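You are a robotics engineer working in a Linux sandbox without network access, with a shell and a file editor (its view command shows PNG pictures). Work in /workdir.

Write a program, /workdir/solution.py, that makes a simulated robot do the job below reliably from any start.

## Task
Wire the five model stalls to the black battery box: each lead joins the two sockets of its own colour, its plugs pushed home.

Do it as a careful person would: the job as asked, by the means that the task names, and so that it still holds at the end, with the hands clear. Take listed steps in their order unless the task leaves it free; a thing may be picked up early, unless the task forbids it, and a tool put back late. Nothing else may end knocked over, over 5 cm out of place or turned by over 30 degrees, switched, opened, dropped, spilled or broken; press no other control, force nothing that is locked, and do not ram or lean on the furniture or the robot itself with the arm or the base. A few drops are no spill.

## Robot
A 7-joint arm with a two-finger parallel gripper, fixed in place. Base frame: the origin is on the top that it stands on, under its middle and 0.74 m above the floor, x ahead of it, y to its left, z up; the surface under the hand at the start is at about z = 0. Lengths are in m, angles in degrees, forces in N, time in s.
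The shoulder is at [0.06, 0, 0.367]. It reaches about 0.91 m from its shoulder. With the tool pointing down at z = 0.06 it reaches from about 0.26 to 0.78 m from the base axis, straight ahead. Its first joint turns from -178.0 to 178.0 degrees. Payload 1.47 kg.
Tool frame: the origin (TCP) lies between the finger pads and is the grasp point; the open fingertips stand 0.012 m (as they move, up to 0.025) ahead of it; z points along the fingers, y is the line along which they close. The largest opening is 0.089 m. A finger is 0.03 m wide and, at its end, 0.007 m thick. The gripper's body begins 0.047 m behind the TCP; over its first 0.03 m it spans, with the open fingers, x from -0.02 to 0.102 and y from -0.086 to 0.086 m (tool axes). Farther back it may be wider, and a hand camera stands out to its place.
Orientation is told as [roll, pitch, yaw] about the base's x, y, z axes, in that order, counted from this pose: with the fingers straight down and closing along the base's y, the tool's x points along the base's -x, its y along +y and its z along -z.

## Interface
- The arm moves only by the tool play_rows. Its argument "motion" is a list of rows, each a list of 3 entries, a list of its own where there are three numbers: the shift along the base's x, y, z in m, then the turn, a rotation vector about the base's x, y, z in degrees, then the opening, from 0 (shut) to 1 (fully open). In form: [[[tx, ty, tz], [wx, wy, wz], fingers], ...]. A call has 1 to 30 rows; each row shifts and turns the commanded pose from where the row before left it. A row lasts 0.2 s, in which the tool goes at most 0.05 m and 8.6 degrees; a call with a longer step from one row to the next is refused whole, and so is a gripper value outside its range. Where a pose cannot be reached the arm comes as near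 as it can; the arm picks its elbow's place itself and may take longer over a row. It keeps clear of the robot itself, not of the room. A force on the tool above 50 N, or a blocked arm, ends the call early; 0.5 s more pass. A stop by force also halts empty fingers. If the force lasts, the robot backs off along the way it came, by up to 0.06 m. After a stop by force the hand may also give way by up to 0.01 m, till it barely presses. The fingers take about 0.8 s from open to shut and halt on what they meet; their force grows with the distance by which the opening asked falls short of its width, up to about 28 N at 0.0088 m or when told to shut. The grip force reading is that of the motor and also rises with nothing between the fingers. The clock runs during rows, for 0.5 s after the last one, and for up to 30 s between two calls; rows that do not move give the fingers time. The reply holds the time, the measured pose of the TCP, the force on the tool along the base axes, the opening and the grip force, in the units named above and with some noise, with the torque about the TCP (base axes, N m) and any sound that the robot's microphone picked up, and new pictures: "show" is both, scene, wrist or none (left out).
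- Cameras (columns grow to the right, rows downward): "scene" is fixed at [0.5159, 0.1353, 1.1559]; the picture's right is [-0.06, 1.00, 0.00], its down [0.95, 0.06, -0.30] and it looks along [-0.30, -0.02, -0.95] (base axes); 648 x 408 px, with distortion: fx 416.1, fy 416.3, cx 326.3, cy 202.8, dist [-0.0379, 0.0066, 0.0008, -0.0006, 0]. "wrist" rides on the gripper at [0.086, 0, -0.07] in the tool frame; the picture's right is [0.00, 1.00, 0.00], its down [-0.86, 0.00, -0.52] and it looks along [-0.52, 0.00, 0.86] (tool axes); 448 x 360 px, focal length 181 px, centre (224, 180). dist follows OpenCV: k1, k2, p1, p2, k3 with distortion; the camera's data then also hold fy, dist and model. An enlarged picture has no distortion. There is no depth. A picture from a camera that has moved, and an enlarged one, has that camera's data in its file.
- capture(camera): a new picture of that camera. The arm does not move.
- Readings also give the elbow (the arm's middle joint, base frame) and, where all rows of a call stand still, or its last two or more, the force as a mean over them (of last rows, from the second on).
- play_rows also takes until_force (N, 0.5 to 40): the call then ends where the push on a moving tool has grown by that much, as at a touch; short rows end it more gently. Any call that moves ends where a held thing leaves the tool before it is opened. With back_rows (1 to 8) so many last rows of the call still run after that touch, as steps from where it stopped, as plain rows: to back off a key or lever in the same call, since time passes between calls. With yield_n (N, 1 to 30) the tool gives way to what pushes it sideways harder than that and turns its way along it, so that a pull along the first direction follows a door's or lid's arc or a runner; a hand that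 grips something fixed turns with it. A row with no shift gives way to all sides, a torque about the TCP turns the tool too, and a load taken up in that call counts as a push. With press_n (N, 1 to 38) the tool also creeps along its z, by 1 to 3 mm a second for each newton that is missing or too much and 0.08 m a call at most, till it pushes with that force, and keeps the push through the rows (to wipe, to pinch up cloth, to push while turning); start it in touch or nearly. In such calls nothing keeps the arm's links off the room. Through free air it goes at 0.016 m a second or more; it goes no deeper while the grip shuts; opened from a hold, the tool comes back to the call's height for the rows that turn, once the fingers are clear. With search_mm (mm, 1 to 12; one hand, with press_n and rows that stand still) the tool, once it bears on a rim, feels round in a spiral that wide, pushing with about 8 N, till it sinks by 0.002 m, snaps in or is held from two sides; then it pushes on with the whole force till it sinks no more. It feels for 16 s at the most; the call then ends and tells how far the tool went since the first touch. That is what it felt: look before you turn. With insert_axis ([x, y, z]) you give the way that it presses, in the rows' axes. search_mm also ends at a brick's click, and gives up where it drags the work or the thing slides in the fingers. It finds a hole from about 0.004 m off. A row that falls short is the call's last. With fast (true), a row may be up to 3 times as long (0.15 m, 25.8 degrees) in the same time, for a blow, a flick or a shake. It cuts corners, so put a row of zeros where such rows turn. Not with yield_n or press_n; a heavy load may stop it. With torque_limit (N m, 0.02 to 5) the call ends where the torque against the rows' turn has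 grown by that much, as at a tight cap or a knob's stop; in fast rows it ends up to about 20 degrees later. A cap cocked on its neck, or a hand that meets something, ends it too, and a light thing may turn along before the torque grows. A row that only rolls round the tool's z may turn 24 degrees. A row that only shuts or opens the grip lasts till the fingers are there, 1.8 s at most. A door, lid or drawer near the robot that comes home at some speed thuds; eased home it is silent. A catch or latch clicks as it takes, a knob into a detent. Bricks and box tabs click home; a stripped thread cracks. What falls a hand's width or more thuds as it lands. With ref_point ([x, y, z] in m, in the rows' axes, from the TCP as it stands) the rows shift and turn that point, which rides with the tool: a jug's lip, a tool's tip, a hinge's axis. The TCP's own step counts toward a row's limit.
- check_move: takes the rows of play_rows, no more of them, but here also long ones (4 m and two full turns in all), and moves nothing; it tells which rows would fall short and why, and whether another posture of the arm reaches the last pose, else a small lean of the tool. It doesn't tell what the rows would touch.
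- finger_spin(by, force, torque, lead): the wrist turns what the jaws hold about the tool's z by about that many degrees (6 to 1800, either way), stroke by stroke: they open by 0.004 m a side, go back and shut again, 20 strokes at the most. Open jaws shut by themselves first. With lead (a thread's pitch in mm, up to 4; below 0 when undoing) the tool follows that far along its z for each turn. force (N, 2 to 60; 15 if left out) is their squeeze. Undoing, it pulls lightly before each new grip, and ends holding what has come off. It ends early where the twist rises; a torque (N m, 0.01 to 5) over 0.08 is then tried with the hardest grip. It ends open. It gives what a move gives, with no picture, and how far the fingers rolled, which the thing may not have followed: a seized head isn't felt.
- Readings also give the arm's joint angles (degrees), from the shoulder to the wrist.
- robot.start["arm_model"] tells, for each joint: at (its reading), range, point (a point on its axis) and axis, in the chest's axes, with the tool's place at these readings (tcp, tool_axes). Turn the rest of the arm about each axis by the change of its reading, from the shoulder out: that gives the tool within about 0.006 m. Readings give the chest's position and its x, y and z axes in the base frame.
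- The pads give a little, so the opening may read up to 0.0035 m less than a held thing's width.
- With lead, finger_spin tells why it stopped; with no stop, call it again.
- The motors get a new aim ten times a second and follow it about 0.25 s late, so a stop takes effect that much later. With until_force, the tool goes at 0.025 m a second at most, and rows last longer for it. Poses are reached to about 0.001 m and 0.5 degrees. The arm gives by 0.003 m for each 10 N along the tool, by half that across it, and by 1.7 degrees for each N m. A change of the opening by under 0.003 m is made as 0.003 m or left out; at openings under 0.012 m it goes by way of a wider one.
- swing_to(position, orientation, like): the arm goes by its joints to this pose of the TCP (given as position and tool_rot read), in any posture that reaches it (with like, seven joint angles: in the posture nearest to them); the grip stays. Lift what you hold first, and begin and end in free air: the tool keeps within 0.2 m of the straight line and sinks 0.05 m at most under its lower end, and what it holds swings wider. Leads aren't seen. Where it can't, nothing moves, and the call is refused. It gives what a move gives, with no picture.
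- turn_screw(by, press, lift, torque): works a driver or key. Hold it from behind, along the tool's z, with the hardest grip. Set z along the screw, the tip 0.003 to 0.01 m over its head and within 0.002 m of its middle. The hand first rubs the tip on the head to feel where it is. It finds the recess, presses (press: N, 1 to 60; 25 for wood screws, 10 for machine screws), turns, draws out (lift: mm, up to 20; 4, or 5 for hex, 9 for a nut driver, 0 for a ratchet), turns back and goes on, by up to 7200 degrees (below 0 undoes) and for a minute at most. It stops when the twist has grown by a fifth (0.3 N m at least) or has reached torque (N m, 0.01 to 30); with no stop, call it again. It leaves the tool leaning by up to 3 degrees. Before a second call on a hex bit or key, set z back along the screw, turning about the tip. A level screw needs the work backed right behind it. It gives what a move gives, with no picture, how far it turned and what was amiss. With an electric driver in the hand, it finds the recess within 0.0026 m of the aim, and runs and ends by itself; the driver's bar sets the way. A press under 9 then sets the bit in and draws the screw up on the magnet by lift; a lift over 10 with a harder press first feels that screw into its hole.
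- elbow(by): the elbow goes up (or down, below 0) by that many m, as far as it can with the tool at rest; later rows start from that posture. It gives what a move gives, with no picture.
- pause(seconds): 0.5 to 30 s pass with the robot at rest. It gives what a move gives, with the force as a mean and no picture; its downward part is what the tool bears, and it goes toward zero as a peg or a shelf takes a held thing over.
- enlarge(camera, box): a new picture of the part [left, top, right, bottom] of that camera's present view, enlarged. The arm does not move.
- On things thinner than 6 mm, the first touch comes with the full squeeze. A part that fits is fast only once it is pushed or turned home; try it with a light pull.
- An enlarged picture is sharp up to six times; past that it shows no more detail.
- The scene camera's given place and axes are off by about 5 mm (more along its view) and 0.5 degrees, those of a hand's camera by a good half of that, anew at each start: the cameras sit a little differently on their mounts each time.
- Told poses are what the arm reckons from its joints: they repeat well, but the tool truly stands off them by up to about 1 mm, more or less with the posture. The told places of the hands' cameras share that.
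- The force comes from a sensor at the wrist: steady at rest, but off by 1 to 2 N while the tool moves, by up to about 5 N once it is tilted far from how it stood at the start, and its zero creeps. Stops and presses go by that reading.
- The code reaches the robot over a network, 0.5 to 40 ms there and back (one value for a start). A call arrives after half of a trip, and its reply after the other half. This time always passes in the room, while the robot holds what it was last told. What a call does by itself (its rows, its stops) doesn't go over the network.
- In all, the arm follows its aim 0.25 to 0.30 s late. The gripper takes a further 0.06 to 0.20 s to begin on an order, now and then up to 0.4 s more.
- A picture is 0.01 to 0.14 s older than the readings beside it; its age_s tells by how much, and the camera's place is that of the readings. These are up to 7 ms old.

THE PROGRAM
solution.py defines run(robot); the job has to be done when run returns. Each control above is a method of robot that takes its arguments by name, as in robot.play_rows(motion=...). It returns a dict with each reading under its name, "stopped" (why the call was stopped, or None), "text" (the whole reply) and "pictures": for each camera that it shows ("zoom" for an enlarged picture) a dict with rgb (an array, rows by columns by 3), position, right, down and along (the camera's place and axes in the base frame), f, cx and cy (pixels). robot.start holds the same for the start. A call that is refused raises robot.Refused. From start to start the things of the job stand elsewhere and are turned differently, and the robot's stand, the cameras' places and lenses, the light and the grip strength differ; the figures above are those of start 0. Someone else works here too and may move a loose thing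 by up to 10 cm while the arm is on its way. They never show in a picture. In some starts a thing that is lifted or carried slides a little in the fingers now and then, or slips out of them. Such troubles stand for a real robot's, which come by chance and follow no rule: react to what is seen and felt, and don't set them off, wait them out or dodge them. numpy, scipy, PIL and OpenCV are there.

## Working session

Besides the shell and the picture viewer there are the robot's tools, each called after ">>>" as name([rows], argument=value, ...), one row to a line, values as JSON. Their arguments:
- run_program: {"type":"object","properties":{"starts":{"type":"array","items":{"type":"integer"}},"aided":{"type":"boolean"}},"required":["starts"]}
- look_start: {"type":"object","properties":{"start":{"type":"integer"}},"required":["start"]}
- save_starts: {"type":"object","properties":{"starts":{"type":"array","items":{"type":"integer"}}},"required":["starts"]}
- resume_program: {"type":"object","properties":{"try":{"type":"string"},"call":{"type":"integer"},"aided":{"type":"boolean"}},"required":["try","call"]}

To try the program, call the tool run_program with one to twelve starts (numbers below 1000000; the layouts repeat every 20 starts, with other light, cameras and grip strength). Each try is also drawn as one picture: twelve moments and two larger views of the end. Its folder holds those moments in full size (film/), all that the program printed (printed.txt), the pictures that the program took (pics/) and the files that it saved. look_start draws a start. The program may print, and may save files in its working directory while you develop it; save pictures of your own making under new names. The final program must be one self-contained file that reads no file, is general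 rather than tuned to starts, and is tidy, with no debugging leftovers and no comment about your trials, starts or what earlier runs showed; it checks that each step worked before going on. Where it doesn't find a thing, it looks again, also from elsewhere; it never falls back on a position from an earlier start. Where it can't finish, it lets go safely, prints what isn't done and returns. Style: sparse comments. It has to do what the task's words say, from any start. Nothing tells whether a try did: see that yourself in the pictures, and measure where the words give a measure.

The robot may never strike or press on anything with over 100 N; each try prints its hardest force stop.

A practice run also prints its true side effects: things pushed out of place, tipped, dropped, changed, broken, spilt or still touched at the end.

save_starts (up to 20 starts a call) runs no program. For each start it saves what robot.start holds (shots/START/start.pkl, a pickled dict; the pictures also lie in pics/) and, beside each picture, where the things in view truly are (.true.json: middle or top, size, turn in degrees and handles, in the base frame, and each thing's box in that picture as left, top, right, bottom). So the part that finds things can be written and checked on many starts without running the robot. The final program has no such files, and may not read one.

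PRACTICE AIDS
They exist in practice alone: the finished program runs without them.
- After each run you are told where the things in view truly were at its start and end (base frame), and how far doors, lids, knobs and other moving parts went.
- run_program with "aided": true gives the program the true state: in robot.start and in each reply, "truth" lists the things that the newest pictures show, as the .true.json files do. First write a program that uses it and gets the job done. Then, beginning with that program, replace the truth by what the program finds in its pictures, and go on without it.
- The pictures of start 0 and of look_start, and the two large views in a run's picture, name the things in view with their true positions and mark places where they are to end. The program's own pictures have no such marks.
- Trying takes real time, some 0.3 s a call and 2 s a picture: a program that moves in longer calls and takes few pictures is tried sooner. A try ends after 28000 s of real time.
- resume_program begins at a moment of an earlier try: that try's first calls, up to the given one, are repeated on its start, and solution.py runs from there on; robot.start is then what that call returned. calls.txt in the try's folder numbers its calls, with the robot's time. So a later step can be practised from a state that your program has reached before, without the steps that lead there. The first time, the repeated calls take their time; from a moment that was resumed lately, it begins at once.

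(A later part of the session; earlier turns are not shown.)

```bash
cd /workdir && cat src/kin.py src/arm.py src/see.py
```

```text
from collections import namedtuple

import numpy as np
import cv2
from scipy.optimize import least_squares, linear_sum_assignment
from scipy.spatial import cKDTree
from scipy.spatial.transform import Rotation

UP = np.array([0.0, 0.0, 1.0])
TOOL_DOWN = np.diag([-1.0, 1.0, -1.0])
POLE = np.array([-0.10, 0.168])


def unit(v):
    return v / np.linalg.norm(v, axis=-1, keepdims=True)


def heading(deg):
    a = np.radians(deg)
    return np.stack([np.cos(a), np.sin(a), np.zeros_like(a)], -1)


def bearing(v):
    return np.degrees(np.arctan2(v[..., 1], v[..., 0]))


def wrap(deg):
    return (deg + 180.0) % 360.0 - 180.0


def tool_axes(side, lean):
    """Hand with its camera toward the bearing `side`, the fingers swung that way by `lean`."""
    angles = np.stack(np.broadcast_arrays(lean, side - 180.0), -1)
    turns = Rotation.from_euler("yz", angles.reshape(-1, 2), degrees=True).as_matrix() @ TOOL_DOWN
    return turns.reshape(angles.shape[:-1] + (3, 3))


def side_and_lean(turn):
    side = bearing(np.cross(UP, turn[:, 1]))
    return side, np.degrees(np.arctan2(turn[:, 2] @ heading(side), -turn[2, 2]))


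class Kinematics:
    def __init__(self, start):
        model = start["arm_model"]
        chest = np.array(start["chest position"])
        self.zero = np.radians(model["at"])
        self.low, self.high = np.radians(model["range"]).T
        self.points = np.array(model["point"]) + chest
        self.axes = unit(np.array(model["axis"]))
        self.tcp = np.array(model["tcp"]) + chest
        self.tool = np.array(model["tool_axes"]).T
        self.skew = np.array([np.cross(np.eye(3), a) for a in self.axes])

    def forward(self, q):
        n = len(q)
        rot, shift = np.tile(np.eye(3), (n, 1, 1)), np.zeros((n, 3))
        points, axes = np.empty((n, 7, 3)), np.empty((n, 7, 3))
        for j in range(7):
            points[:, j] = rot @ self.points[j] + shift
            axes[:, j] = rot @ self.axes[j]
            a = (q[:, j] - self.zero[j])[:, None, None]
            k = self.skew[j]
            rot = rot @ (np.eye(3) + np.sin(a) * k + (1 - np.cos(a)) * (k @ k))
            shift = points[:, j] - rot @ self.points[j]
        return rot @ self.tcp + shift, rot @ self.tool, points, axes

    def follow(self, q, places, turns, rounds, settle=0.0):
        """Joints near q that reach the poses, and by how much they miss."""
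        for k in range(rounds + 1):
            tcp, rot, points, axes = self.forward(q)
            twist = Rotation.from_matrix(turns @ rot.transpose(0, 2, 1)).as_rotvec()
            error = np.hstack([places - tcp, 0.2 * twist])
            if k == rounds:
                return q, np.linalg.norm(error, axis=1)
            jac = np.concatenate([np.cross(axes, tcp[:, None] - points), 0.2 * axes], 2)
            room = np.minimum(q - self.low, self.high - q)
            drift = 0.5 * np.sign(self.low + self.high - 2 * q) * np.clip(0.15 - room, 0, None)
            drift[:, 2] -= settle * q[:, 2] * (k < rounds - 3)
            weighted = np.clip(room / 0.1, 0.05, 1.0)[:, :, None] * jac
            gram = jac.transpose(0, 2, 1) @ weighted + 2e-5 * np.eye(6)
            rest = error - np.einsum("nji,nj->ni", jac, drift)
            step = (weighted @ np.linalg.solve(gram, rest[:, :, None]))[:, :, 0] + drift
            step /= np.maximum(1.0, np.abs(step).max(1, keepdims=True) / 0.3)
            q = np.clip(q + step, self.low + 0.01, self.high - 0.01)

    def postures(self, places, turns):
        """Elbow-up postures for each pose, with the last joint wound three ways, and their costs."""
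        wrist = places - 0.25 * turns[:, :, 2]
        out = bearing(wrist - self.points[0])
        last = wrap(out - bearing(np.cross(UP, turns[:, :, 1])))
        seeds = np.tile([0.0, 20.0, 0.0, 130.0, 0.0, 60.0, 0.0], (3, len(places), 1))
        seeds[:, :, 0] = out
        seeds[:, :, 6] = np.clip([last, last - 360.0, last + 360.0], -160, 160)
        q, miss = self.follow(np.radians(seeds.reshape(-1, 7)), np.tile(places, (3, 1)),
                              np.tile(turns, (3, 1, 1)), 30, settle=0.15)
        return q.reshape(3, -1, 7), np.where(miss < 0.001, self.strain(q), np.inf).reshape(3, -1)

    def track(self, q, places, turns):
        """Follows several ways at once (steps by ways); gives the last joints and the worst cost of each."""
        q, cost = np.tile(q, (places.shape[1], 1)), 0.0
        for place, turn in zip(places, turns):
            q, miss = self.follow(q, place, turn, 6, settle=0.1)
            cost = np.maximum(cost, np.where(miss < 0.002, self.strain(q), np.inf))
        return q, cost

    def strain(self, q):
        """How awkward a posture is: elbow out or near the pole, joints folded, stretched or near their ends."""
        deg, joints = np.degrees(q), self.forward(q)[2]
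        across = unit(np.cross(joints[:, 4] - joints[:, 0], UP))
        elbow_out = np.einsum("ni,ni->n", joints[:, 3] - joints[:, 0], across)
        to_pole = np.linalg.norm(joints[:, 2:, :2] - POLE, axis=2).min(1)
        excess = [np.abs(elbow_out) / 0.18, np.abs(deg[:, 4]) / 120, (deg[:, 3] - 150) / 12, (22 - deg[:, 5]) / 15,
                  (np.abs(deg[:, 6]) - 160) / 15, (0.15 - to_pole) / 0.02]
        self.parts = np.clip(excess, 0, None) ** 2  # DEV
        return np.sum(np.clip(excess, 0, None) ** 2, 0)


class Stuck(Exception):
    """A step did not go as it should."""


class Arm:
    """Keeps the commanded pose and turns poses into rows."""

    def __init__(self, robot):
        self.robot = robot
        self.kin = Kinematics(robot.start)
        self.grip, self.heard = 1.0, ""
        self.note(robot.start)
        self.rebase()

    def note(self, reply):
        self.state = reply
        self.q = np.radians(reply["joint angles"])
        self.tcp = np.array(reply["position"])
        self.axes = Rotation.from_euler("xyz", reply["tool_rot"], degrees=True).as_matrix() @ TOOL_DOWN
        self.opening = reply["opening"]
        self.heard += str(reply.get("heard") or "")
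        return reply

    def rebase(self):
        self.place, self.turn = self.tcp.copy(), self.axes.copy()

    def rows(self, poses, step, swing):
        rows = []
        place, turn = self.place, self.turn
        for next_place, next_turn in poses:
            shift = next_place - place
            twist = Rotation.from_matrix(next_turn @ turn.T).as_rotvec(degrees=True)
            n = int(max(1, np.ceil(np.linalg.norm(shift) / step), np.ceil(np.linalg.norm(twist) / swing)))
            rows += [[(shift / n).tolist(), (twist / n).tolist(), self.grip]] * n
            place, turn = next_place, next_turn
        return rows

    def in_reach(self, poses):
        try:
            return not self.robot.check_move(motion=self.rows(poses, 1.0, 90.0)).get("would fall short")
        except self.robot.Refused:
            return False

    def play(self, poses, step=0.035, **options):
        """Runs through the poses; true if the last one was reached without a stop."""
        rows = self.rows(poses, step, 7.0)
        for k in range(0, len(rows), 30):
            if self.note(self.robot.play_rows(motion=rows[k:k + 30], **options))["stopped"]:
                self.rebase()
                return False
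        self.place, self.turn = np.array(poses[-1][0]), poses[-1][1]
        off = Rotation.from_matrix(self.turn @ self.axes.T).magnitude()
        if np.linalg.norm(self.place - self.tcp) > 0.008 or off > 0.05:
            self.rebase()
            return False
        return True

    def line(self, place, turn=None, **options):
        return self.play([(np.asarray(place, float), self.turn if turn is None else turn)], **options)

    def still(self, rows=1, **options):
        return self.note(self.robot.play_rows(motion=[[[0, 0, 0], [0, 0, 0], self.grip]] * rows, **options))

    def set_width(self, width):
        """The opening for the rows to come."""
        self.grip = float(np.clip(width / 0.0887, 0.0, 1.0))

    def fingers(self, width):
        self.set_width(width)
        return self.still()["opening"]

    def swing(self, place, turn, q):
        angles = Rotation.from_matrix(turn @ TOOL_DOWN).as_euler("xyz", degrees=True)
        try:
            self.note(self.robot.swing_to(position=place.tolist(), orientation=angles.tolist(),
                                          like=np.degrees(q).tolist()))
        except self.robot.Refused:
            return False
        self.rebase()
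        if self.state["stopped"] or np.linalg.norm(self.tcp - place) > 0.004:
            return False
        self.place, self.turn = place.copy(), turn
        return True


COLOURS = ("white", "red", "yellow", "green", "blue")
LENS = np.array([0.086, 0.0, -0.07])


def ramp(x, zero, one):
    return np.clip((x - zero) / (one - zero), 0.0, 1.0)


def corners(x, y, z):
    return np.array([[a, b, c] for a in x for b in y for c in z])


def disc(radius, size=None):
    n = int(np.ceil(size or radius))
    r = np.hypot(*np.mgrid[-n:n + 1, -n:n + 1])
    return np.float32(np.clip(radius + 0.5 - r, 0, 1))


def ring_mean(image, inner, outer):
    kernel = disc(outer) - (disc(inner, outer) if inner else 0)
    return cv2.filter2D(image, -1, kernel / kernel.sum(), borderType=cv2.BORDER_CONSTANT)


def tints_of(rgb, scale):
    """How much each pixel looks like each lead colour, from 0 to 1; `scale` is in pixels per metre."""
    rgb = cv2.GaussianBlur(np.float32(rgb) / 255, (0, 0), 0.6)
    red, green, blue = cv2.split(rgb)
    hue, sat, val = cv2.split(cv2.cvtColor(rgb, cv2.COLOR_RGB2HSV))
    hue = (hue + 60) % 360 - 60
    lit = ramp(val * sat, 0.06, 0.12)
    # Overexposed wood turns yellow and then white, but unlike a plug's highlight it does so over a wide area.
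    clipped = ramp(green, 0.94, 0.98)
    glare = ramp(cv2.blur(clipped, (int(0.07 * scale) + 1,) * 2), 0.18, 0.28)
    pale = ramp(red, 0.96, 0.99) * ramp(blue - 0.6 * green, 0, 0.06)
    yellow = lit * ramp(hue + 30 * (sat - 0.4), 43, 49) * ramp(hue, 85, 72) * ramp(sat, 0.2, 0.3)
    return {
        "white": ramp(sat, 0.27, 0.15) * ramp(val, 0.45, 0.58) * (1 - glare * clipped * ramp(blue, 0.97, 0.92)),
        "red": lit * ramp(hue - 20 * (sat - 0.6), 11, 6) * ramp(hue, -30, -20) * ramp(sat, 0.33, 0.45),
        "yellow": np.maximum(yellow * (1 - pale), clipped * pale * (1 - glare) * ramp(blue, 0.94, 0.9)),
        "green": lit * ramp(hue, 72, 90) * ramp(hue, 152, 142) * ramp(sat, 0.15, 0.25),
        "blue": lit * ramp(hue, 195, 207) * ramp(hue, 255, 242) * ramp(sat, 0.22, 0.36),
    }


def finger_boxes(opening):
    """Boxes (x, y, z ranges in the tool frame) that hold the finger on the +y side."""
    half = opening / 2
    tip = 0.025 - 0.013 * (opening / 0.089) ** 2
    return [((-0.0155, 0.0155), (half, half + 0.0075), (tip - 0.046, tip)),
            ((-0.009, 0.009), (half, half + 0.0145), (tip - 0.046, tip - 0.008)),
            ((-0.013, 0.013), (half, half + 0.026), (tip - 0.06, tip - 0.038)),
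            ((-0.012, 0.012), (half, 0.062 + 0.27 * opening), (tip - 0.09, tip - 0.06))]


class View:
    """A picture of the hand camera, with the camera's place corrected by `mount`."""

    def __init__(self, picture, tcp, tool, opening, mount):
        self.rgb = picture["rgb"]
        self.tcp, self.tool, self.opening = tcp, tool, opening
        self.told_origin = np.array(picture["position"], float)
        self.told_axes = np.column_stack([picture[k] for k in ("right", "down", "along")])
        self.f = picture["f"]
        self.centre = np.array([picture["cx"], picture["cy"]]) - 0.5
        self.set_mount(mount)
        self.clear = self.clear_of_hand()
        self.tints = {c: t * self.clear for c, t in tints_of(self.rgb, self.f / max(self.origin[2], 0.14)).items()}

    def set_mount(self, mount):
        self.origin = self.told_origin + self.told_axes @ mount[:3]
        self.axes = self.told_axes @ Rotation.from_rotvec(mount[3:]).as_matrix()

    def depth(self, points):
        return (points - self.origin) @ self.axes[:, 2]

    def project(self, points):
        d = (points - self.origin) @ self.axes
        return self.centre + self.f * d[..., :2] / np.maximum(d[..., 2:], 0.004)

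    def ray(self, pixel):
        d = (np.asarray(pixel, float) - self.centre) / self.f
        return unit(d @ self.axes[:, :2].T + self.axes[:, 2])

    def on_level(self, pixel, z):
        ray = self.ray(pixel)
        return self.origin + ray * (z - self.origin[2]) / ray[..., 2:]

    def sample(self, image, points):
        pixel = np.float32(self.project(points))
        shape = pixel.shape[:-1]
        pixel = pixel.reshape(1, -1, 2) if len(shape) != 2 else pixel
        return cv2.remap(image, pixel[..., 0], pixel[..., 1], cv2.INTER_LINEAR).reshape(shape + image.shape[2:])

    def clear_of_hand(self):
        clear = np.ones(self.rgb.shape[:2], np.float32)
        boxes = [corners(*b) * [1, s, 1] for b in finger_boxes(self.opening) for s in (-1, 1)]
        for box in boxes + [corners((-0.03, 0.028), (-0.058, 0.058), (-0.075, -0.044))]:
            pixel = np.clip(self.project(self.tcp + box @ self.tool.T), -5000, 5000)
            cv2.fillConvexPoly(clear, cv2.convexHull(np.int32(pixel)), 0.0)
        return clear


def grid(low, high, cell, z):
    x, y = np.meshgrid(np.arange(low[0], high[0], cell), np.arange(low[1], high[1], cell), indexing="ij")
    return np.dstack([x, y, np.full_like(x, z)])


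def plan_view(views, layer, points):
    """Mean of a layer of the views at the points, over the views that show each point."""
    total = sum(v.sample((layer(v).T * v.clear.T).T, points) for v in views)
    seen = sum(v.sample(v.clear, points) for v in views)
    return (total.T / np.maximum(seen, 0.5).T).T


# The model in its own frame: x from the battery box to the stalls, y along the rows.
SLOTS = np.arange(-2, 3)
BOX_HOLES = np.array([[-0.070, 0.052 * k, 0.042] for k in SLOTS])
STALL_HOLES = np.array([[0.010, 0.064 * k, 0.028] for k in SLOTS])
HOLES = np.vstack([BOX_HOLES, STALL_HOLES])
ROOFS = np.array([[0.073, 0.064 * k, 0.075] for k in SLOTS])


def placed(points, pose):
    c, s = np.cos(pose[2]), np.sin(pose[2])
    return points @ np.array([[c, s, 0], [-s, c, 0], [0, 0, 1]]) + [pose[0], pose[1], 0.0]


def unplaced(points, pose):
    return placed(points - [pose[0], pose[1], 0.0], (0.0, 0.0, -pose[2]))


def find_model(views):
    """Rough pose of the model, from its rows of coloured rings, blocks and roofs, and how well it fits."""
    low, high, cell = np.array([-0.05, -0.6]), np.array([0.7, 0.7]), 0.003
    parts = []
    for spots, inner, outer, rim in ((BOX_HOLES, 0.006, 0.012, 0.024), (STALL_HOLES, 0, 0.014, 0.03),
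                                     (ROOFS, 0, 0.025, 0.05)):
        points = grid(low, high, cell, spots[0, 2])
        answers = []
        for colour in COLOURS:
            tint = plan_view(views, lambda v: v.tints[colour], points)
            answers.append(ring_mean(tint, inner / cell, outer / cell)
                           - ring_mean(tint, 1.35 * outer / cell, rim / cell))
        parts.append((spots, np.pad(np.clip(np.max(answers, 0), 0, 0.7), 60)))
    rows, cols = points.shape[:2]
    best = (0.0, None)
    for yaw in np.radians(np.arange(-90, 90, 1.5)):
        score = np.zeros((rows, cols), np.float32)
        for spots, answer in parts:
            for i, j in np.int32(np.round(placed(spots, (0, 0, yaw))[:, :2] / cell)) + 60:
                score += answer[i:i + rows, j:j + cols]
        i, j = np.unravel_index(score.argmax(), score.shape)
        if score[i, j] / 15 > best[0]:
            best = (score[i, j] / 15, np.array([*(low + cell * np.array([i, j])), yaw]))
    return best[1], best[0]


def find_hole(view, place, on_box, reach):
    """The socket's centre, on the level of `place` and within `reach` of it, or None."""
    cell = 0.0004
    span = (0.017 if on_box else 0.009) / cell
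    n = int(np.ceil(span)) + int(reach / cell)
    points = grid((-n, -n), (n + 1, n + 1), 1, 0) * cell + place
    rgb = view.sample(np.float32(view.rgb), points)
    if on_box:
        feature = rgb.max(2)
        pattern = disc(0.012 / cell, span) - disc(0.0063 / cell, span)
    else:
        middle = rgb[n - 25:n + 26, n - 25:n + 26].reshape(-1, 3)
        feature = np.minimum(np.linalg.norm(rgb - np.median(middle, 0), axis=2), 70).astype(np.float32)
        pattern = disc(0.0037 / cell, span)
    match = cv2.matchTemplate(feature, pattern, cv2.TM_CCOEFF_NORMED)
    i, j = np.unravel_index(match.argmax(), match.shape)
    if match[i, j] < 0.6 or not (0 < i < len(match) - 1 and 0 < j < len(match) - 1):
        return None
    fine = [(a - c) / (2 * (a - 2 * b + c) - 1e-9) for a, b, c in (match[i - 1:i + 2, j], match[i, j - 1:j + 2])]
    found = place + cell * np.array([i + fine[0] - len(match) // 2, j + fine[1] - len(match) // 2, 0])
    around = found + span * cell * heading(np.arange(0, 360, 45))
    return found if view.sample(view.clear, around).min() > 0.5 else None


def sight_holes(views, pose, reach, skip=()):
    sights = []
    for view in views:
        for k, place in enumerate(placed(HOLES, pose)):
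            found = None if k in skip else find_hole(view, place, k < 5, reach)
            if found is not None:
                sights.append((view, k, view.project(found)))
    return sights


def misses(sights, holes):
    return np.array([(v.project(holes[k]) - pixel) * v.depth(holes[k]) / v.f for v, k, pixel in sights])
```

```bash
cd /workdir && cat src/plug.py src/world.py src/dev.py build.py
```

```text
# A plug in its own frame: the origin in the middle of its body, x toward the pin.
Plug = namedtuple("Plug", "centre axis match")
TIP = 0.023
BODY = np.vstack([corners((-a, a), (-b, b), (-c, c)) for a, b, c in
                  ((0.013, 0.0048, 0.0048), (0.0118, 0.006, 0.0048), (0.0118, 0.0048, 0.006))])
RELIEF = np.array([[x, r * np.cos(a), r * np.sin(a)] for x, r in ((-0.012, 0.0036), (-0.029, 0.002))
                   for a in np.radians(np.arange(0, 360, 45))])


def plug_frame(axis):
    across = unit(np.cross(UP, axis) + [1e-9, 0, 0])
    return np.array([axis, across, np.cross(axis, across)])


def outside(pixels, shape):
    """How far each pixel lies outside the convex hull of the shape's pixels."""
    hull = cv2.convexHull(np.float32(shape), returnPoints=False)[:, 0]
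    first, second = shape[hull], shape[np.roll(hull, -1)]
    normals = unit((second - first)[:, ::-1] * [1, -1])
    return (pixels @ normals.T - (normals * first).sum(1)).max(1)


class Patch:
    """Samples of one colour in a view, round the place where a plug is sought."""

    def __init__(self, view, tint, usable, place, span=0.036, n=56):
        self.view = view
        self.scale = view.f / view.depth(place)
        steps = np.linspace(-span, span, n) * self.scale
        pixels = np.float32(np.dstack(np.meshgrid(steps, steps)) + view.project(place))
        smooth = cv2.GaussianBlur(tint, (0, 0), max(0.3, 0.35 * (steps[1] - steps[0])))
        keep = cv2.remap(usable, pixels[..., 0], pixels[..., 1], cv2.INTER_LINEAR) > 0.9
        self.tint = cv2.remap(smooth, pixels[..., 0], pixels[..., 1], cv2.INTER_LINEAR)[keep]
        self.pixels = pixels[keep].astype(float)

    def gap(self, centre, frame):
        return np.minimum(*[outside(self.pixels, self.view.project(centre + part @ frame))
                            for part in (BODY, RELIEF)]) / self.scale

    def misfit(self, centre, frame, blur):
        return ramp(self.gap(centre, frame), blur, -blur) - self.tint

    def match(self, centre, frame):
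        """The colour's share inside the outline, less its share just round it."""
        gap = self.gap(centre, frame)
        inner, rim = self.tint[gap < -0.0006], self.tint[(gap > 0.0012) & (gap < 0.007)]
        return inner.mean() - rim.mean() if len(inner) > 50 and len(rim) > 80 else 0.0


def fit_plug(patches, centre, axis, slack=(0.02, 0.02, 0.02, 1.0, 0.3), blurs=(0.003, 0.0012)):
    """The pose near the given one whose outline fits the patches: centre, axis and match."""
    slack, frame = np.array(slack), plug_frame(axis)

    def pose(x):
        return centre + x[:3], plug_frame(unit(axis + x[3:] @ frame[1:]))

    def residual(x, blur):
        return np.concatenate([p.misfit(*pose(x), blur) for p in patches] + [2 * x / slack])

    x = np.zeros(5)
    for blur in blurs:
        x = least_squares(residual, x, args=(blur,), x_scale=[1, 1, 1, 60, 60], max_nfev=14, ftol=1e-4).x
    centre, frame = pose(x)
    return Plug(centre, frame[0], float(np.mean([p.match(centre, frame) for p in patches])))


def plug_spots(views, tints, around, reach):
    """Places where all the views show a lump of the colour as thick as a plug."""
    cell, levels = 0.002, np.arange(0.006, 0.1, 0.005)
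    answers = []
    for z in levels:
        points = grid(around[:2] - reach, around[:2] + reach, cell, z)
        tint = np.min([v.sample(t, points) for v, t in zip(views, tints)], 0)
        answers.append(ring_mean(tint, 0, 2.2) + 0.5 * ring_mean(tint, 2.2, 5.5)
                       - 1.5 * ring_mean(tint, 8.5, 11.5) - z)
    best = np.max(answers, 0)
    peaks = np.argwhere((best == cv2.dilate(best, np.ones((11, 11)))) & (best > 0.7))
    peaks = sorted(peaks, key=lambda p: -best[p[0], p[1]])[:6]
    return [np.array([*points[i, j, :2], levels[np.argmax([a[i, j] for a in answers])]]) for i, j in peaks]


def find_plugs(views, colour, usable, around, reach):
    """The loose plugs of a colour; `usable` masks out what else has that colour in each view."""
    tints = [v.tints[colour] * u for v, u in zip(views, usable)]
    plugs = []
    for spot in plug_spots(views, tints, around, reach):
        patches = [Patch(v, t, u, spot) for v, t, u in zip(views, tints, usable)]
        axes = heading(np.arange(0.0, 360.0, 20.0))
        axis = min(axes, key=lambda a: sum(np.sum(p.misfit(spot, plug_frame(a), 0.003) ** 2) for p in patches))
        first = fit_plug(patches, spot, axis)
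        plug = max(first, fit_plug(patches, first.centre, -first.axis), key=lambda p: p.match)
        if plug.match > 0.55:
            plugs.append(plug)
    kept = []
    for plug in sorted(plugs, key=lambda p: p.centre[2] - p.match):
        if all(np.linalg.norm(v.project(plug.centre) - v.project(p.centre)) * v.depth(p.centre) / v.f > 0.009
               for p in kept for v in views):
            kept.append(plug)
    return kept


BOARD = 0.014
STAND = [((-0.2, 0.133), (-0.14, 0.215), 0.10), ((-0.15, -0.05), (0.118, 0.218), 2.0),
         ((-0.01, 0.13), (-0.07, 0.07), 2.0)]
BASE = ((-0.105, 0.105), (-0.165, 0.165), 0.016)
PARTS = ([((-0.095, -0.045), (-0.135, 0.135), 0.042)]
         + [((x - 0.016, x + 0.016), (y - 0.016, y + 0.016), z) for x, y, z in STALL_HOLES]
         + [((x, 0.10), (-0.157, 0.157), 0.0712 + 0.215 * (x - 0.044)) for x in np.arange(0.044, 0.1, 0.01)])


def skin(box, step):
    """Points on the faces of a box."""
    ticks = [np.linspace(a, b, int(np.ceil((b - a) / step)) + 1) for a, b in box]
    points = corners(*ticks)
    return points[(np.isclose(points, points[0]) | np.isclose(points, points[-1])).any(1)]


def hand_points(opening):
    """Points on the hand and the wrist, in the tool frame."""
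    fingers = np.vstack([skin(box, 0.0055) for box in finger_boxes(opening)])
    lens_axes = np.array([[-0.86, 0, -0.52], [0, 1, 0], [-0.52, 0, 0.86]])
    camera = LENS + skin(((-0.0125, 0.0145), (-0.0125, 0.0125), (-0.031, -0.003)), 0.007) @ lens_axes
    stalk = np.linspace([0.09, 0, -0.095], [0.037, 0, -0.125], 8)
    rim = heading(np.arange(0.0, 360.0, 12.0))
    wrist = [r * rim + [0, 0, z] for r, z in ((0.048, -0.145), (0.05, -0.17), (0.052, -0.2), (0.08, -0.225),
                                               (0.09, -0.26), (0.08, -0.3))]
    return np.vstack([fingers, fingers * [1, -1, 1], camera, stalk, *wrist,
                      skin(((-0.023, 0.023), (-0.052, 0.052), (-0.077, -0.047)), 0.008),
                      skin(((-0.038, 0.038), (-0.052, 0.052), (-0.145, -0.077)), 0.011),
                      skin(((-0.056, -0.033), (-0.025, 0.025), (-0.125, -0.084)), 0.01)])


class Terrain:
    """Heights of what stands on the table: `hard` must not be touched, `soft` is better avoided."""

    LOW, HIGH, CELL, TALL = np.array([-0.3, -0.9]), np.array([0.9, 0.9]), 0.002, 0.3

    def __init__(self, views, model_pose):
        step = 0.006
        points = grid(self.LOW, self.HIGH, step, BOARD)
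        hue, sat, _ = cv2.split(cv2.cvtColor(plan_view(views, lambda v: np.float32(v.rgb) / 255, points),
                                             cv2.COLOR_RGB2HSV))
        near = np.linalg.norm(points[..., :2] - model_pose[:2], axis=2) < 0.6
        table_hue = np.percentile(hue[near & (sat > 0.3) & (hue > 5) & (hue < 45)], 30)
        local = np.abs(unplaced(points, model_pose))
        on_model = (local[..., 0] < BASE[0][1]) & (local[..., 1] < BASE[1][1])
        beside = near & ~on_model & (local[..., 0] < 0.24)
        self.boards = self.rectangles(beside & (hue > table_hue + 5.5) & (hue < 62) & (sat > 0.2), step)
        clutter = np.full(hue.shape, self.TALL, np.float32)
        bare = [self.wood(v, table_hue) for v in views]
        for z in np.arange(0.2, -0.001, -0.01):
            points[..., 2] = z
            clutter[np.max([v.sample(b, points) for v, b in zip(views, bare)], 0) > 0.7] = z
        clutter[(local[..., 0] < 0.15) & (local[..., 1] < 0.21)] = 0
        clutter[(points[..., 0] < 0.16) & (np.abs(points[..., 1] - 0.0375) < 0.21)] = 0
        on_board = np.zeros(hue.shape, np.uint8)
        for board in self.boards:
            cv2.fillConvexPoly(on_board, np.int32(np.round((board - self.LOW) / step)[:, ::-1]), 1)
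        clutter[on_board > 0] = 0
        clutter = cv2.morphologyEx(clutter, cv2.MORPH_OPEN, np.ones((4, 4)))
        beyond = (clutter > 0) & (points[..., 0] > 0.5)
        clutter[int(np.percentile(beyond.argmax(0)[np.abs(points[0, :, 1]) < 0.4], 70)):] = 2.0
        shape = np.int32(np.round((self.HIGH - self.LOW) / self.CELL))
        self.clutter = cv2.resize(cv2.dilate(clutter, np.ones((3, 3))), tuple(shape[::-1]))
        self.build(model_pose, [], [])

    def wood(self, view, table_hue):
        """Where a view shows the bare table or a bare board."""
        hue, sat, val = cv2.split(cv2.cvtColor(np.float32(view.rgb) / 255, cv2.COLOR_RGB2HSV))
        most = np.full(hue.shape, table_hue + 6, np.float32)
        for board in self.boards:
            outline = np.c_[board + 0.015 * unit(board - board.mean(0)), np.full(4, BOARD)]
            cv2.fillConvexPoly(most, np.int32(np.clip(view.project(outline), -5000, 5000)), 70.0)
        return view.clear * ((hue > table_hue - 9) & (hue < most) & (sat > 0.25) & (val > 0.15))

    def rectangles(self, mask, step):
        mask = cv2.morphologyEx(np.uint8(mask), cv2.MORPH_OPEN, np.ones((2, 2)))
        mask = cv2.morphologyEx(mask, cv2.MORPH_CLOSE, np.ones((7, 7)))
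        mask = cv2.morphologyEx(mask, cv2.MORPH_OPEN, np.ones((9, 9)))
        found = []
        for contour in cv2.findContours(mask, cv2.RETR_EXTERNAL, cv2.CHAIN_APPROX_NONE)[0]:
            middle, size, angle = cv2.minAreaRect(contour)
            if 0.1 < min(size) * step and max(size) * step < 0.4:
                found.append(self.LOW + step * cv2.boxPoints((middle, np.add(size, 1), angle))[:, ::-1])
        return found

    def raise_to(self, heights, outline, z):
        mask = np.zeros(heights.shape, np.uint8)
        cv2.fillConvexPoly(mask, cv2.convexHull(np.int32(16 * (outline[:, 1::-1] - self.LOW[::-1]) / self.CELL)),
                           1, shift=4)
        np.maximum(heights, z, out=heights, where=mask > 0)

    def build(self, model_pose, seated, loose):
        """Draws the maps anew, with the sockets that hold a plug and the loose plugs."""
        self.ground = np.zeros_like(self.clutter)
        for board in self.boards:
            self.raise_to(self.ground, board, BOARD)
        self.raise_to(self.ground, placed(corners(*BASE[:2], [0]), model_pose), BASE[2])
        things = self.clutter.copy()
        for x, y, z in STAND:
            self.raise_to(things, corners(x, y, [0]), z)
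        for x, y, z in PARTS:
            self.raise_to(things, placed(corners(x, y, [0]), model_pose), z)
        for plug in loose:
            body = plug.centre + BODY @ plug_frame(plug.axis)
            self.raise_to(things, body, body[:, 2].max())
        cords = np.zeros_like(things)
        square = corners((-1, 1), (-1, 1), [0])
        for hole in placed(HOLES[list(seated)], model_pose):
            self.raise_to(things, hole + 0.0075 * square, hole[2] + 0.039)
            self.raise_to(cords, hole + 0.02 * square, hole[2] + 0.08)
        self.hard = np.maximum(self.ground, things)
        wide = cv2.dilate(things, np.uint8(disc(3.5) > 0.5))
        self.soft = np.maximum(cords, np.where(wide > 0, wide + 0.005, 0))

    def at(self, heights, points):
        index = np.int32((points[..., :2] - self.LOW) / self.CELL + 0.5)
        index = np.clip(index, 0, np.array(heights.shape) - 1)
        return heights[index[..., 0], index[..., 1]]

    def sink(self, cloud, place, turn):
        """How deep the hand would stand in the hard map, and how much of it in the soft one."""
        points = place + cloud @ turn.T
        return ((self.at(self.hard, points) - points[:, 2]).max(),
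                np.clip(self.at(self.soft, points) - points[:, 2], 0, 0.02).sum())


import pickle, time
np.set_printoptions(precision=4, suppress=True, linewidth=220, legacy='1.25') if np.__version__ >= '2' else np.set_printoptions(precision=4, suppress=True, linewidth=220)
TRUTH = {'now': [], 'n': 0, 'call': 0}
def log(*a):
    with open('log.txt', 'a') as f:
        print(*a, file=f)
def true_plugs(colour):
    out = []
    for t in TRUTH['now']:
        if t['name'] == colour + ' plug':
            tilt = np.radians(t['tilt']); ax = -np.cos(tilt) * UP + np.sin(tilt) * heading(t['yaw'] - 90.0)
            out.append((np.array(t['centre']) + 0.001 * ax, ax))
    return out
def plug_error(colour, p):
    T = true_plugs(colour)
    if not T: return ''
    c, ax = min(T, key=lambda t: np.linalg.norm(t[0] - p.centre))
    return f'err{((p.centre - c) * 1000).round(1)}mm {np.degrees(np.arccos(np.clip(abs(ax @ p.axis), -1, 1))):.0f}deg'
def held_log(job, colour, tag):
    a = job.arm
    job.view(a.tcp + a.axes @ np.array([-0.005, 0, 0.028]), 4.0)
    T = true_plugs(colour)
    if T:
        c, ax = min(T, key=lambda t: np.linalg.norm(t[0] - a.tcp)); ax = ax @ a.axes
        if ax[0] < 0 and ax[2] < 0: c = c - 0.002 * (a.axes @ ax); ax = -ax
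        log('  held', tag, ((c - a.tcp) @ a.axes * 1000).round(1), round(np.degrees(np.arctan2(ax[0], ax[2]))), 'world', c.round(4), 'pic', TRUTH['n'] - 1)
def final_log(job):
    T = [t for t in TRUTH['now'] if t['name'].endswith(' plug')]
    out = []
    for c in COLOURS:
        for k in job.sockets[c]:
            h = job.holes()[k]; d = [np.array(t['centre']) - h for t in T if t['name'].startswith(c)]
            d = min(d, key=lambda x: np.linalg.norm(x[:2])) if d else None
            out.append(f"{c}{k}:" + ('?' if d is None else f"{(d[2] - 0.014) * 1000:.0f}" if np.linalg.norm(d[:2]) < 0.005 else 'OUT'))
    log('FINAL', *out, 'cpu', round(time.process_time()))
class Spy:
    def __init__(self, robot):
        self.r = robot; self.start = self.last = robot.start; self.Refused = robot.Refused
    def __getattr__(self, name):
        def call(**kw):
            TRUTH['call'] += 1
            try:
                d = getattr(self.r, name)(**kw)
            except self.Refused as e:
                log('  #', TRUTH['call'], name, 'REFUSED', str(e)[:200]); raise
            if name == 'check_move':
                if d.get('would fall short'): log('  # check', str(d.get('would fall short'))[:200])
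            elif name in ('capture', 'enlarge'):
                pic = dict(list(d['pictures'].values())[0]); TRUTH['now'] = d.get('truth') or []
                e = self.last; pic.update(tcp=np.array(e['position']), R=Rotation.from_euler('xyz', e['tool_rot'], degrees=True).as_matrix() @ TOOL_DOWN, opening=e['opening'], truth=d.get('truth'))
                pickle.dump(pic, open(f"v{TRUTH['n']:03d}.pkl", 'wb')); log('  # pic', TRUTH['n']); TRUTH['n'] += 1
            else:
                self.last = d
                opts = {k: v for k, v in kw.items() if k in ('until_force', 'press_n')}
                log('  #', TRUTH['call'], name[:5], opts or '', d['time'], d['position'], np.round(d['joint angles']).astype(int), d['opening'], d['ft_force'], d.get('heard') or '', (d['stopped'] or '')[:90])
            return d
        return call
import sys
final='final' in sys.argv
names=open('order.txt').read().split()
s=''.join(open(f'src/{n}.py').read() for n in names)
if final: s=''.join(l for l in s.splitlines(True) if '# DEV' not in l)
else: s+=open('src/dev.py').read()
for a in sys.argv[1:]:
    if a.endswith('.py'): s+=open(a).read()
open('solution.py','w').write(s); compile(s,'solution.py','exec'); print(len(s.splitlines()),'lines')
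import symtable,builtins
top=symtable.symtable(s,'s','exec'); known={x.get_name() for x in top.get_symbols() if x.is_assigned() or x.is_imported() or x.is_namespace()}|set(dir(builtins))
def walk(t):
    for x in t.get_symbols():
        if x.is_referenced() and x.is_global() and x.get_name() not in known: print('UNDEFINED',x.get_name(),'in',t.get_name())
    for c in t.get_children(): walk(c)
walk(top)
```

```bash
cd /workdir && sed -n 1,330p src/job.py
```

```text
HIGH = 0.25
CARRY = 0.19
CORD = 0.33
DEPTH = 0.01
OPEN_WIDTH = 0.026
WORK = 30.0
DIRECT = (30.0, 36.0, 42.0, 48.0, 54.0)
FROM_ABOVE = (75.0, 60.0, 90.0, 110.0, -90.0, -70.0, -110.0)

# How a plug sits in the hand: its middle in the tool frame, and its pin's angle from the tool's z toward x.
Hold = namedtuple("Hold", "centre angle")


def hold_at(angle, ahead=None):
    """The hold in which the fingers just clear the ground, their ends that far ahead of the plug's middle.

    Left to itself it is the deepest hold in which they also clear the socket's face.
    """
    sin, cos = np.sin(np.radians(angle)), np.cos(np.radians(angle))
    along, up = np.array([sin, 0, cos]), np.sign(sin) * np.array([cos, 0, -sin])
    if ahead is None:
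        ahead = 0.0095 - 0.015 * abs(sin)
    return Hold(0.0245 * UP - ahead * along - (0.015 * abs(cos) - 0.0053) * up, angle)


def hand_pose(hold, centre, axis):
    """Where the hand is when it holds a plug that lies so: place, side and lean."""
    swing = np.degrees(np.arccos(-axis[..., 2]))
    side, lean = (bearing(axis), swing - hold.angle) if hold.angle > 0 else (bearing(-axis), -swing - hold.angle)
    return centre - tool_axes(side, lean) @ hold.centre, side, lean


def over_socket(hold, hole, side, height):
    """The hand's place when the pin's tip is that high over the hole."""
    return hole + (TIP + height) * UP - tool_axes(side, -hold.angle) @ hold.centre


def lifted(place, z):
    place = np.array(place)
    place[..., 2] = np.maximum(place[..., 2], z)
    return place


def ways(start, ends, anchor, top=CARRY):
    """Up, across and down from one pose (place, side, lean) to each of several: places and turns, steps by ways.

    The ways bulge outward where the wrist would come near the robot's column, and stay within the cord's length.
    """
    share = np.r_[0, 0, np.linspace(0, 1, 11), 1, 1, 1][:, None]
    turns = tool_axes(start[1] + share * (ends[1] - start[1]), start[2] + share * (ends[2] - start[2]))
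    places = lifted(start[0] + share[..., None] * (ends[0] - start[0]), top)
    wrist = places - 0.25 * turns[..., 2] - [0.06, 0, 0]
    bulge = np.sqrt(np.clip(0.28 ** 2 - wrist[..., 1] ** 2, 0, None)) - wrist[..., 0]
    places[2:-2, :, 0] += np.where(np.abs(wrist[..., 1]) < 0.28, np.clip(bulge, 0, 0.14), 0)[2:-2]
    places[-3] = (places[-4] + places[-2]) / 2
    places[0], places[1], places[-1] = start[0] + 0.03 * UP, lifted(start[0], 0.7 * top), ends[0]
    if anchor is not None:
        out = places[1:-2, :, :2] - anchor[:2]
        limit = np.sqrt(CORD ** 2 - (places[1:-2, :, 2:] - anchor[2]) ** 2)
        places[1:-2, :, :2] -= out * np.clip(1 - limit / np.linalg.norm(out, axis=2, keepdims=True), 0, 1)
    return places, turns


class Job:
    def __init__(self, robot):
        self.robot = robot
        self.arm = Arm(robot)
        self.mount = np.zeros(6)
        self.wide = View(robot.start["pictures"]["wrist"], self.arm.tcp, self.arm.axes, self.arm.opening, self.mount)
        self.shut_hand, self.open_hand = hand_points(0.018), hand_points(OPEN_WIDTH)
        self.pose = self.terrain = None
        self.sockets, self.seated = {}, set()
        self.loose = {colour: [] for colour in COLOURS}
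        self.cords, self.expected = {}, {}

    # Moving and looking

    def rise(self):
        arm = self.arm
        for _ in range(3):
            if arm.place[2] > HIGH - 0.005 or arm.line(lifted(arm.place, HIGH)):
                return
            arm.line(arm.place + 0.03 * (UP + unit(arm.place * [1, 1, 0])))
        raise Stuck("the hand cannot be raised")

    def goto(self, place, turn, q):
        """Takes the empty hand up, across by the joints and down again."""
        arm = self.arm
        self.rise()
        top = lifted(place, HIGH)
        q = arm.kin.follow(q[None], top[None], turn[None], 12)[0][0]
        if not arm.swing(top, turn, q):
            middle = arm.kin.forward(0.5 * (arm.q + q)[None])
            arm.swing(lifted(middle[0][0], HIGH + 0.1), middle[1][0], 0.5 * (arm.q + q))
            if not arm.swing(top, turn, q):
                return False
        return top[2] == place[2] or arm.line(place)

    def put_camera(self, spot, sides, lean, offset=0.0):
        """Brings the hand camera `offset` from the spot, toward the easiest of these sides."""
        sides = np.array(sides, float)
        turns = tool_axes(sides, lean)
        places = spot + offset * heading(sides) - turns @ LENS
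        q, cost = self.arm.kin.postures(places, turns)
        cost += 0.25 * np.abs(q - self.arm.q).max(2)
        cost += 20 * np.clip(0.26 - np.linalg.norm((places - 0.25 * turns[:, :, 2])[:, :2] - [0.06, 0], axis=1), 0, 1)
        if self.terrain:
            cost += [np.inf if self.terrain.sink(self.open_hand, p, t)[0] > -0.03 else 0 for p, t in zip(places, turns)]
        for k in np.argsort(cost.min(0))[:4]:
            if np.isfinite(cost[:, k].min()) and self.goto(places[k], turns[k], q[cost[:, k].argmin(), k]):
                return
        raise Stuck("the camera cannot be brought there")

    def view(self, around=None, zoom=1.0):
        arm, wide = self.arm, self.wide
        if around is None:
            picture = self.robot.capture(camera="wrist")["pictures"]["wrist"]
        else:
            size = np.array(wide.rgb.shape[1::-1])
            box = np.round(size / zoom)
            middle = wide.project(wide.tcp + wide.tool @ arm.axes.T @ (around - arm.tcp))
            corner = np.clip(np.round(middle - box / 2), 0, size - box)
            picture = self.robot.enlarge(camera="wrist", box=[int(x) for x in (*corner, *(corner + box))])
            picture = picture["pictures"]["zoom"]
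        return View(picture, arm.tcp, arm.axes, arm.opening, self.mount)

    def stereo(self, around, zoom, afresh=False):
        """Two enlarged views of a place, a hand's length apart: aslant, or `afresh` from above and another side."""
        arm = self.arm
        arm.set_width(0.0887)
        if afresh:
            sides = side_and_lean(arm.turn)[0] + np.array([-120, -90, -60, 60, 90, 120])
            self.put_camera(np.array([*around[:2], 0.36]), sides, 16.0, 0.02)
        else:
            self.put_camera(np.array([*around[:2], 0.34]), np.arange(-165, 180, 30), 0.0, 0.12)
        middle, views = arm.place.copy(), []
        for way in (-1, 1):
            arm.line(middle + way * 0.08 * arm.turn[:, 1])
            views.append(self.view(np.array([*around[:2], 0.02]), zoom))
        return views

    # The model

    def holes(self):
        return placed(HOLES, self.pose)

    def redraw(self, but=None):
        self.terrain.build(self.pose, self.seated, [p for plugs in self.loose.values() for p in plugs if p is not but])

    def survey(self):
        views = []
        for spot, sides, lean in (((0.28, 0.14, 0.43), (120, 135), 31), ((0.4, 0.27, 0.46), (65, 80), 40),
                                  ((0.4, -0.27, 0.46), (-65, -80), 40), ((0.28, -0.1, 0.43), (-120, -135), 31)):
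            self.put_camera(np.array(spot), sides, lean)
            views.append(self.view())
        self.pose, score = find_model(views)
        log('model', self.pose, score)  # DEV
        if score < 0.35:
            raise Stuck("the model is not to be seen")
        self.terrain = Terrain(views, self.pose)
        return views

    def calibrate(self, views):
        """Finds the camera's true mount and the model's exact pose from the sockets."""
        middle = placed(np.array([-0.03, 0, 0.03]), self.pose)
        for side in (-75, 75):
            self.put_camera(middle + 0.11 * heading(side) + 0.29 * UP, (side - 15, side, side + 15), 0.0)
            views.append(self.view(middle, 1.8))
        sights = sight_holes(views, self.pose, 0.012)
        if len(sights) < 15:
            raise Stuck("too few sockets are seen")

        def residual(x):
            for view in views:
                view.set_mount(x[:6])
            weights = [[1 / max(0.0003, 0.3 * v.depth(middle) / v.f)] for v, _, _ in sights]
            return np.r_[(misses(sights, placed(HOLES, x[6:])) * weights).ravel(), x[:3] / 0.003, x[3:6] / 0.005]

        x = least_squares(residual, np.r_[self.mount, self.pose], loss="soft_l1", x_scale=0.001).x
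        log('calibrate', len(sights), x, np.percentile(np.abs(residual(x)), [50, 90, 100]))  # DEV
        self.mount, self.pose = x[:6], x[6:]
        for view in views + [self.wide]:
            view.set_mount(self.mount)
        rings = self.holes()[:, None] + 0.0095 * heading(np.arange(0.0, 360.0, 20.0))
        shares = np.array([plan_view(views, lambda v: v.tints[c], rings).mean(1) for c in COLOURS])
        box, stall = (linear_sum_assignment(-shares[:, k:k + 5])[1] + k for k in (0, 5))
        self.sockets = {c: (int(b), int(s)) for c, b, s in zip(COLOURS, box, stall)}
        log('sockets', self.sockets)  # DEV

    def track(self, views, reach=0.008):
        """Corrects the model's pose by the empty sockets in the views; gives the ones that were seen."""
        sights = sight_holes(views, self.pose, reach, self.seated)
        if sights:
            def residual(x):
                weights = [[1 / (0.003 * v.depth(self.holes()[k]))] for v, k, _ in sights]
                return np.r_[(misses(sights, placed(HOLES, x)) * weights).ravel(), (x - self.pose) / [0.004, 0.004, 0.02]]

            pose = least_squares(residual, self.pose, loss="cauchy", x_scale=[1, 1, 10]).x
            good = np.linalg.norm(misses(sights, placed(HOLES, pose)), axis=1) < 0.0015
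            log('track', [k for _, k, _ in sights], good.sum(), (pose - self.pose) * 1000)  # DEV
            self.pose = pose
            sights = [s for s, ok in zip(sights, good) if ok]
        return sights

    # Loose plugs

    def usable(self, view, colour):
        """The part of a view in which this colour can only belong to a loose lead."""
        mask = view.clear.copy()
        box, stall = self.sockets[colour]
        y = HOLES[stall, 1]
        parts = [HOLES[box] + 0.0135 * heading(np.arange(0.0, 360.0, 30.0)),
                 HOLES[stall] + corners((-0.018, 0.018), (-0.018, 0.018), (-0.012, 0.001)),
                 corners((0.043, 0.06), (y - 0.028, y + 0.028), (0.016, 0.04)),
                 corners((0.042,), (y - 0.031, y + 0.031), (0.064, 0.072)).tolist()
                 + corners((0.102,), (y - 0.031, y + 0.031), (0.075, 0.084)).tolist()]
        parts += [HOLES[k] + corners((-0.009, 0.009), (-0.009, 0.009), (0, 0.036)) for k in (box, stall)
                  if k in self.seated]
        if colour == "white":
            parts.append(corners((0.044, 0.06), (-0.155, 0.155), (0.016, 0.04)))
        for part in parts:
            pixels = np.clip(view.project(placed(np.array(part), self.pose)), -5000, 5000)
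            cv2.fillConvexPoly(mask, cv2.convexHull(np.int32(np.round(pixels))), 0.0)
        return mask

    def plugs_in(self, views, colour, around):
        """Notes where the views show a lead's loose plugs and its cord."""
        plugs = find_plugs(views, colour, [self.usable(v, colour) for v in views], around, 0.24)
        plugs = [p for p in plugs if self.terrain.at(self.terrain.clutter, p.centre) < 0.035]
        log('plugs', colour, [(p.centre.round(3), round(bearing(p.axis)), round(np.degrees(p.axis[2])), round(p.match, 2), plug_error(colour, p)) for p in plugs])  # DEV
        if plugs:
            self.loose[colour] = [self.settled(p) for p in plugs[:len(self.empty(colour))]]
            self.expected[colour] = middle = np.mean([p.centre for p in self.loose[colour]], 0)
            points = grid(middle[:2] - 0.22, middle[:2] + 0.22, 0.002, BOARD + 0.002)
            self.cords[colour] = points[np.min([v.sample(v.tints[colour], points) for v in views], 0) > 0.5]
        return bool(plugs)

    def settled(self, plug):
        """The plug laid flat on the ground, if it was seen about so."""
        ground = self.terrain.at(self.terrain.ground, plug.centre + np.outer([-0.013, 0, 0.013], plug.axis))
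        if np.ptp(ground) == 0 and -0.007 < plug.centre[2] - ground[0] - 0.006 < 0.003 and abs(plug.axis[2]) < 0.2:
            return Plug(np.array([*plug.centre[:2], ground[0] + 0.006]), heading(bearing(plug.axis)), plug.match)
        return plug

    def empty(self, colour):
        return [k for k in self.sockets[colour] if k not in self.seated]

    def anchor(self, colour):
        """Where the cord leaves the plug that is home already, if one is."""
        for k in self.sockets[colour]:
            if k in self.seated:
                return self.holes()[k] + 0.04 * UP
        return None

    def find(self, colour):
        """Looks for the loose plugs of a lead where they should be, then farther afield."""
        aims = [self.expected[colour]] * 2 if colour in self.expected else []
        aims += list(placed(np.array([[0, y, 0] for y in (0, 0.25, -0.25)] + [[0.17, y, 0] for y in (0.17, -0.17)]
                                     + [[0, 0.42, 0], [0, -0.42, 0]]), self.pose))
        for n, aim in enumerate(aims):
            try:
                views = self.stereo(aim, 2.0 if n == 0 else 1.6, afresh=n > 0)
            except Stuck:
                continue
            if self.plugs_in(views, colour, aim):
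                return self.loose[colour]
        raise Stuck(f"no loose {colour} plug is to be seen")

    # Planning

    def grasps(self, plug, hold):
        """The clear and reachable ways to take a plug so: cost, pose and posture."""
        place, side, lean = hand_pose(hold, plug.centre, plug.axis)
        turn = tool_axes(side, lean)
        hard, soft = self.terrain.sink(self.open_hand, place, turn)
        log('grasp', hold.angle, round(side), round(lean), round(hard, 4), round(soft, 3))  # DEV
        if hard > 0.003:
            return []
        place = place + max(hard, 0) * UP
        up = np.linspace(place, lifted(place, HIGH), 4)[:, None]
        q, cost = self.arm.kin.postures(place[None], turn[None])
        best_by_wind = {q[k, 0, 6] > 0: q[k, 0] for k in np.argsort(-cost[:, 0]) if np.isfinite(cost[k, 0])}
        found = []
        for posture in best_by_wind.values():
            strain = self.arm.kin.track(posture, up, np.tile(turn, (4, 1, 1, 1)))[1][0]
            if np.isfinite(strain):
                found.append((0.5 * strain + soft + 400 * max(hard, 0), (place, side, lean), posture))
        return sorted(found, key=lambda grasp: grasp[0])

    def clear_sides(self, hold, socket):
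        """The sides from which the hand can push a plug home: sides, the hand's places and costs."""
        sides = np.arange(-180.0, 180.0, 5.0)
        ends = over_socket(hold, self.holes()[socket], sides, -DEPTH)
        hard, soft = np.array([self.terrain.sink(self.shut_hand, p, t)
                               for p, t in zip(ends, tool_axes(sides, -hold.angle))]).T
        return sides[hard < -0.001], ends[hard < -0.001], soft[hard < -0.001]

    def carries(self, start, q, hold, socket, anchor):
        """The clear and reachable ways to bring a held plug over a socket, best first: cost and poses."""
        sides, ends, soft = self.clear_sides(hold, socket)
        if not len(sides):
            return []
        turned = (sides - start[1]) % 360
        turned, ends, soft = np.r_[turned, turned - 360], np.r_[ends, ends], np.r_[soft, soft]
        places, turns = ways(start, (ends, start[1] + turned, -hold.angle), anchor)
        strain = self.arm.kin.track(q, places, turns)[1]
        cost = 0.5 * strain + soft + (turned / 150) ** 2
        log('carries', socket, [(int(wrap(start[1] + turned[k])), int(turned[k]), round(cost[k], 1), round(soft[k], 1)) for k in np.argsort(cost)[:2]])  # DEV
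        return [(cost[k], list(zip(places[:, k], turns[:, k]))) for k in np.argsort(cost) if np.isfinite(cost[k])]

    def free_spots(self, colour, other):
        """Places on bare ground, about as far from the lead's other end as leaves its cord at ease."""
        terrain = self.terrain
        spots = grid(other[:2] - 0.3, other[:2] + 0.31, 0.025, 0).reshape(-1, 3)
        spots = spots[np.abs(np.linalg.norm((spots - other)[:, :2], axis=1) - 0.235) < 0.06]
        spots[:, 2] = terrain.at(terrain.ground, spots)
        floor = spots[:, None] + np.vstack([r * heading(np.arange(0.0, 360.0, 30.0)) for r in (0.014, 0.028)])
        spots = spots[(terrain.at(terrain.hard, floor) == np.float32(spots[:, 2:])).all(1)]
        for c, cord in self.cords.items():
            if c != colour and len(self.empty(c)) and len(cord):
                spots = spots[cKDTree(cord[:, :2]).query(spots[:, :2])[0] > 0.022]
        return spots + 0.006 * UP

    def shifts(self, colour, hold, work, socket, other):
        """Ways to lay the held plug down where it can be gripped in the hold `work`, best first."""
        terrain, kin, start = self.terrain, self.arm.kin, self.here()
        spots = self.free_spots(colour, other)
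        bend = np.tile(np.arange(-75.0, 76.0, 15.0), len(spots))
```

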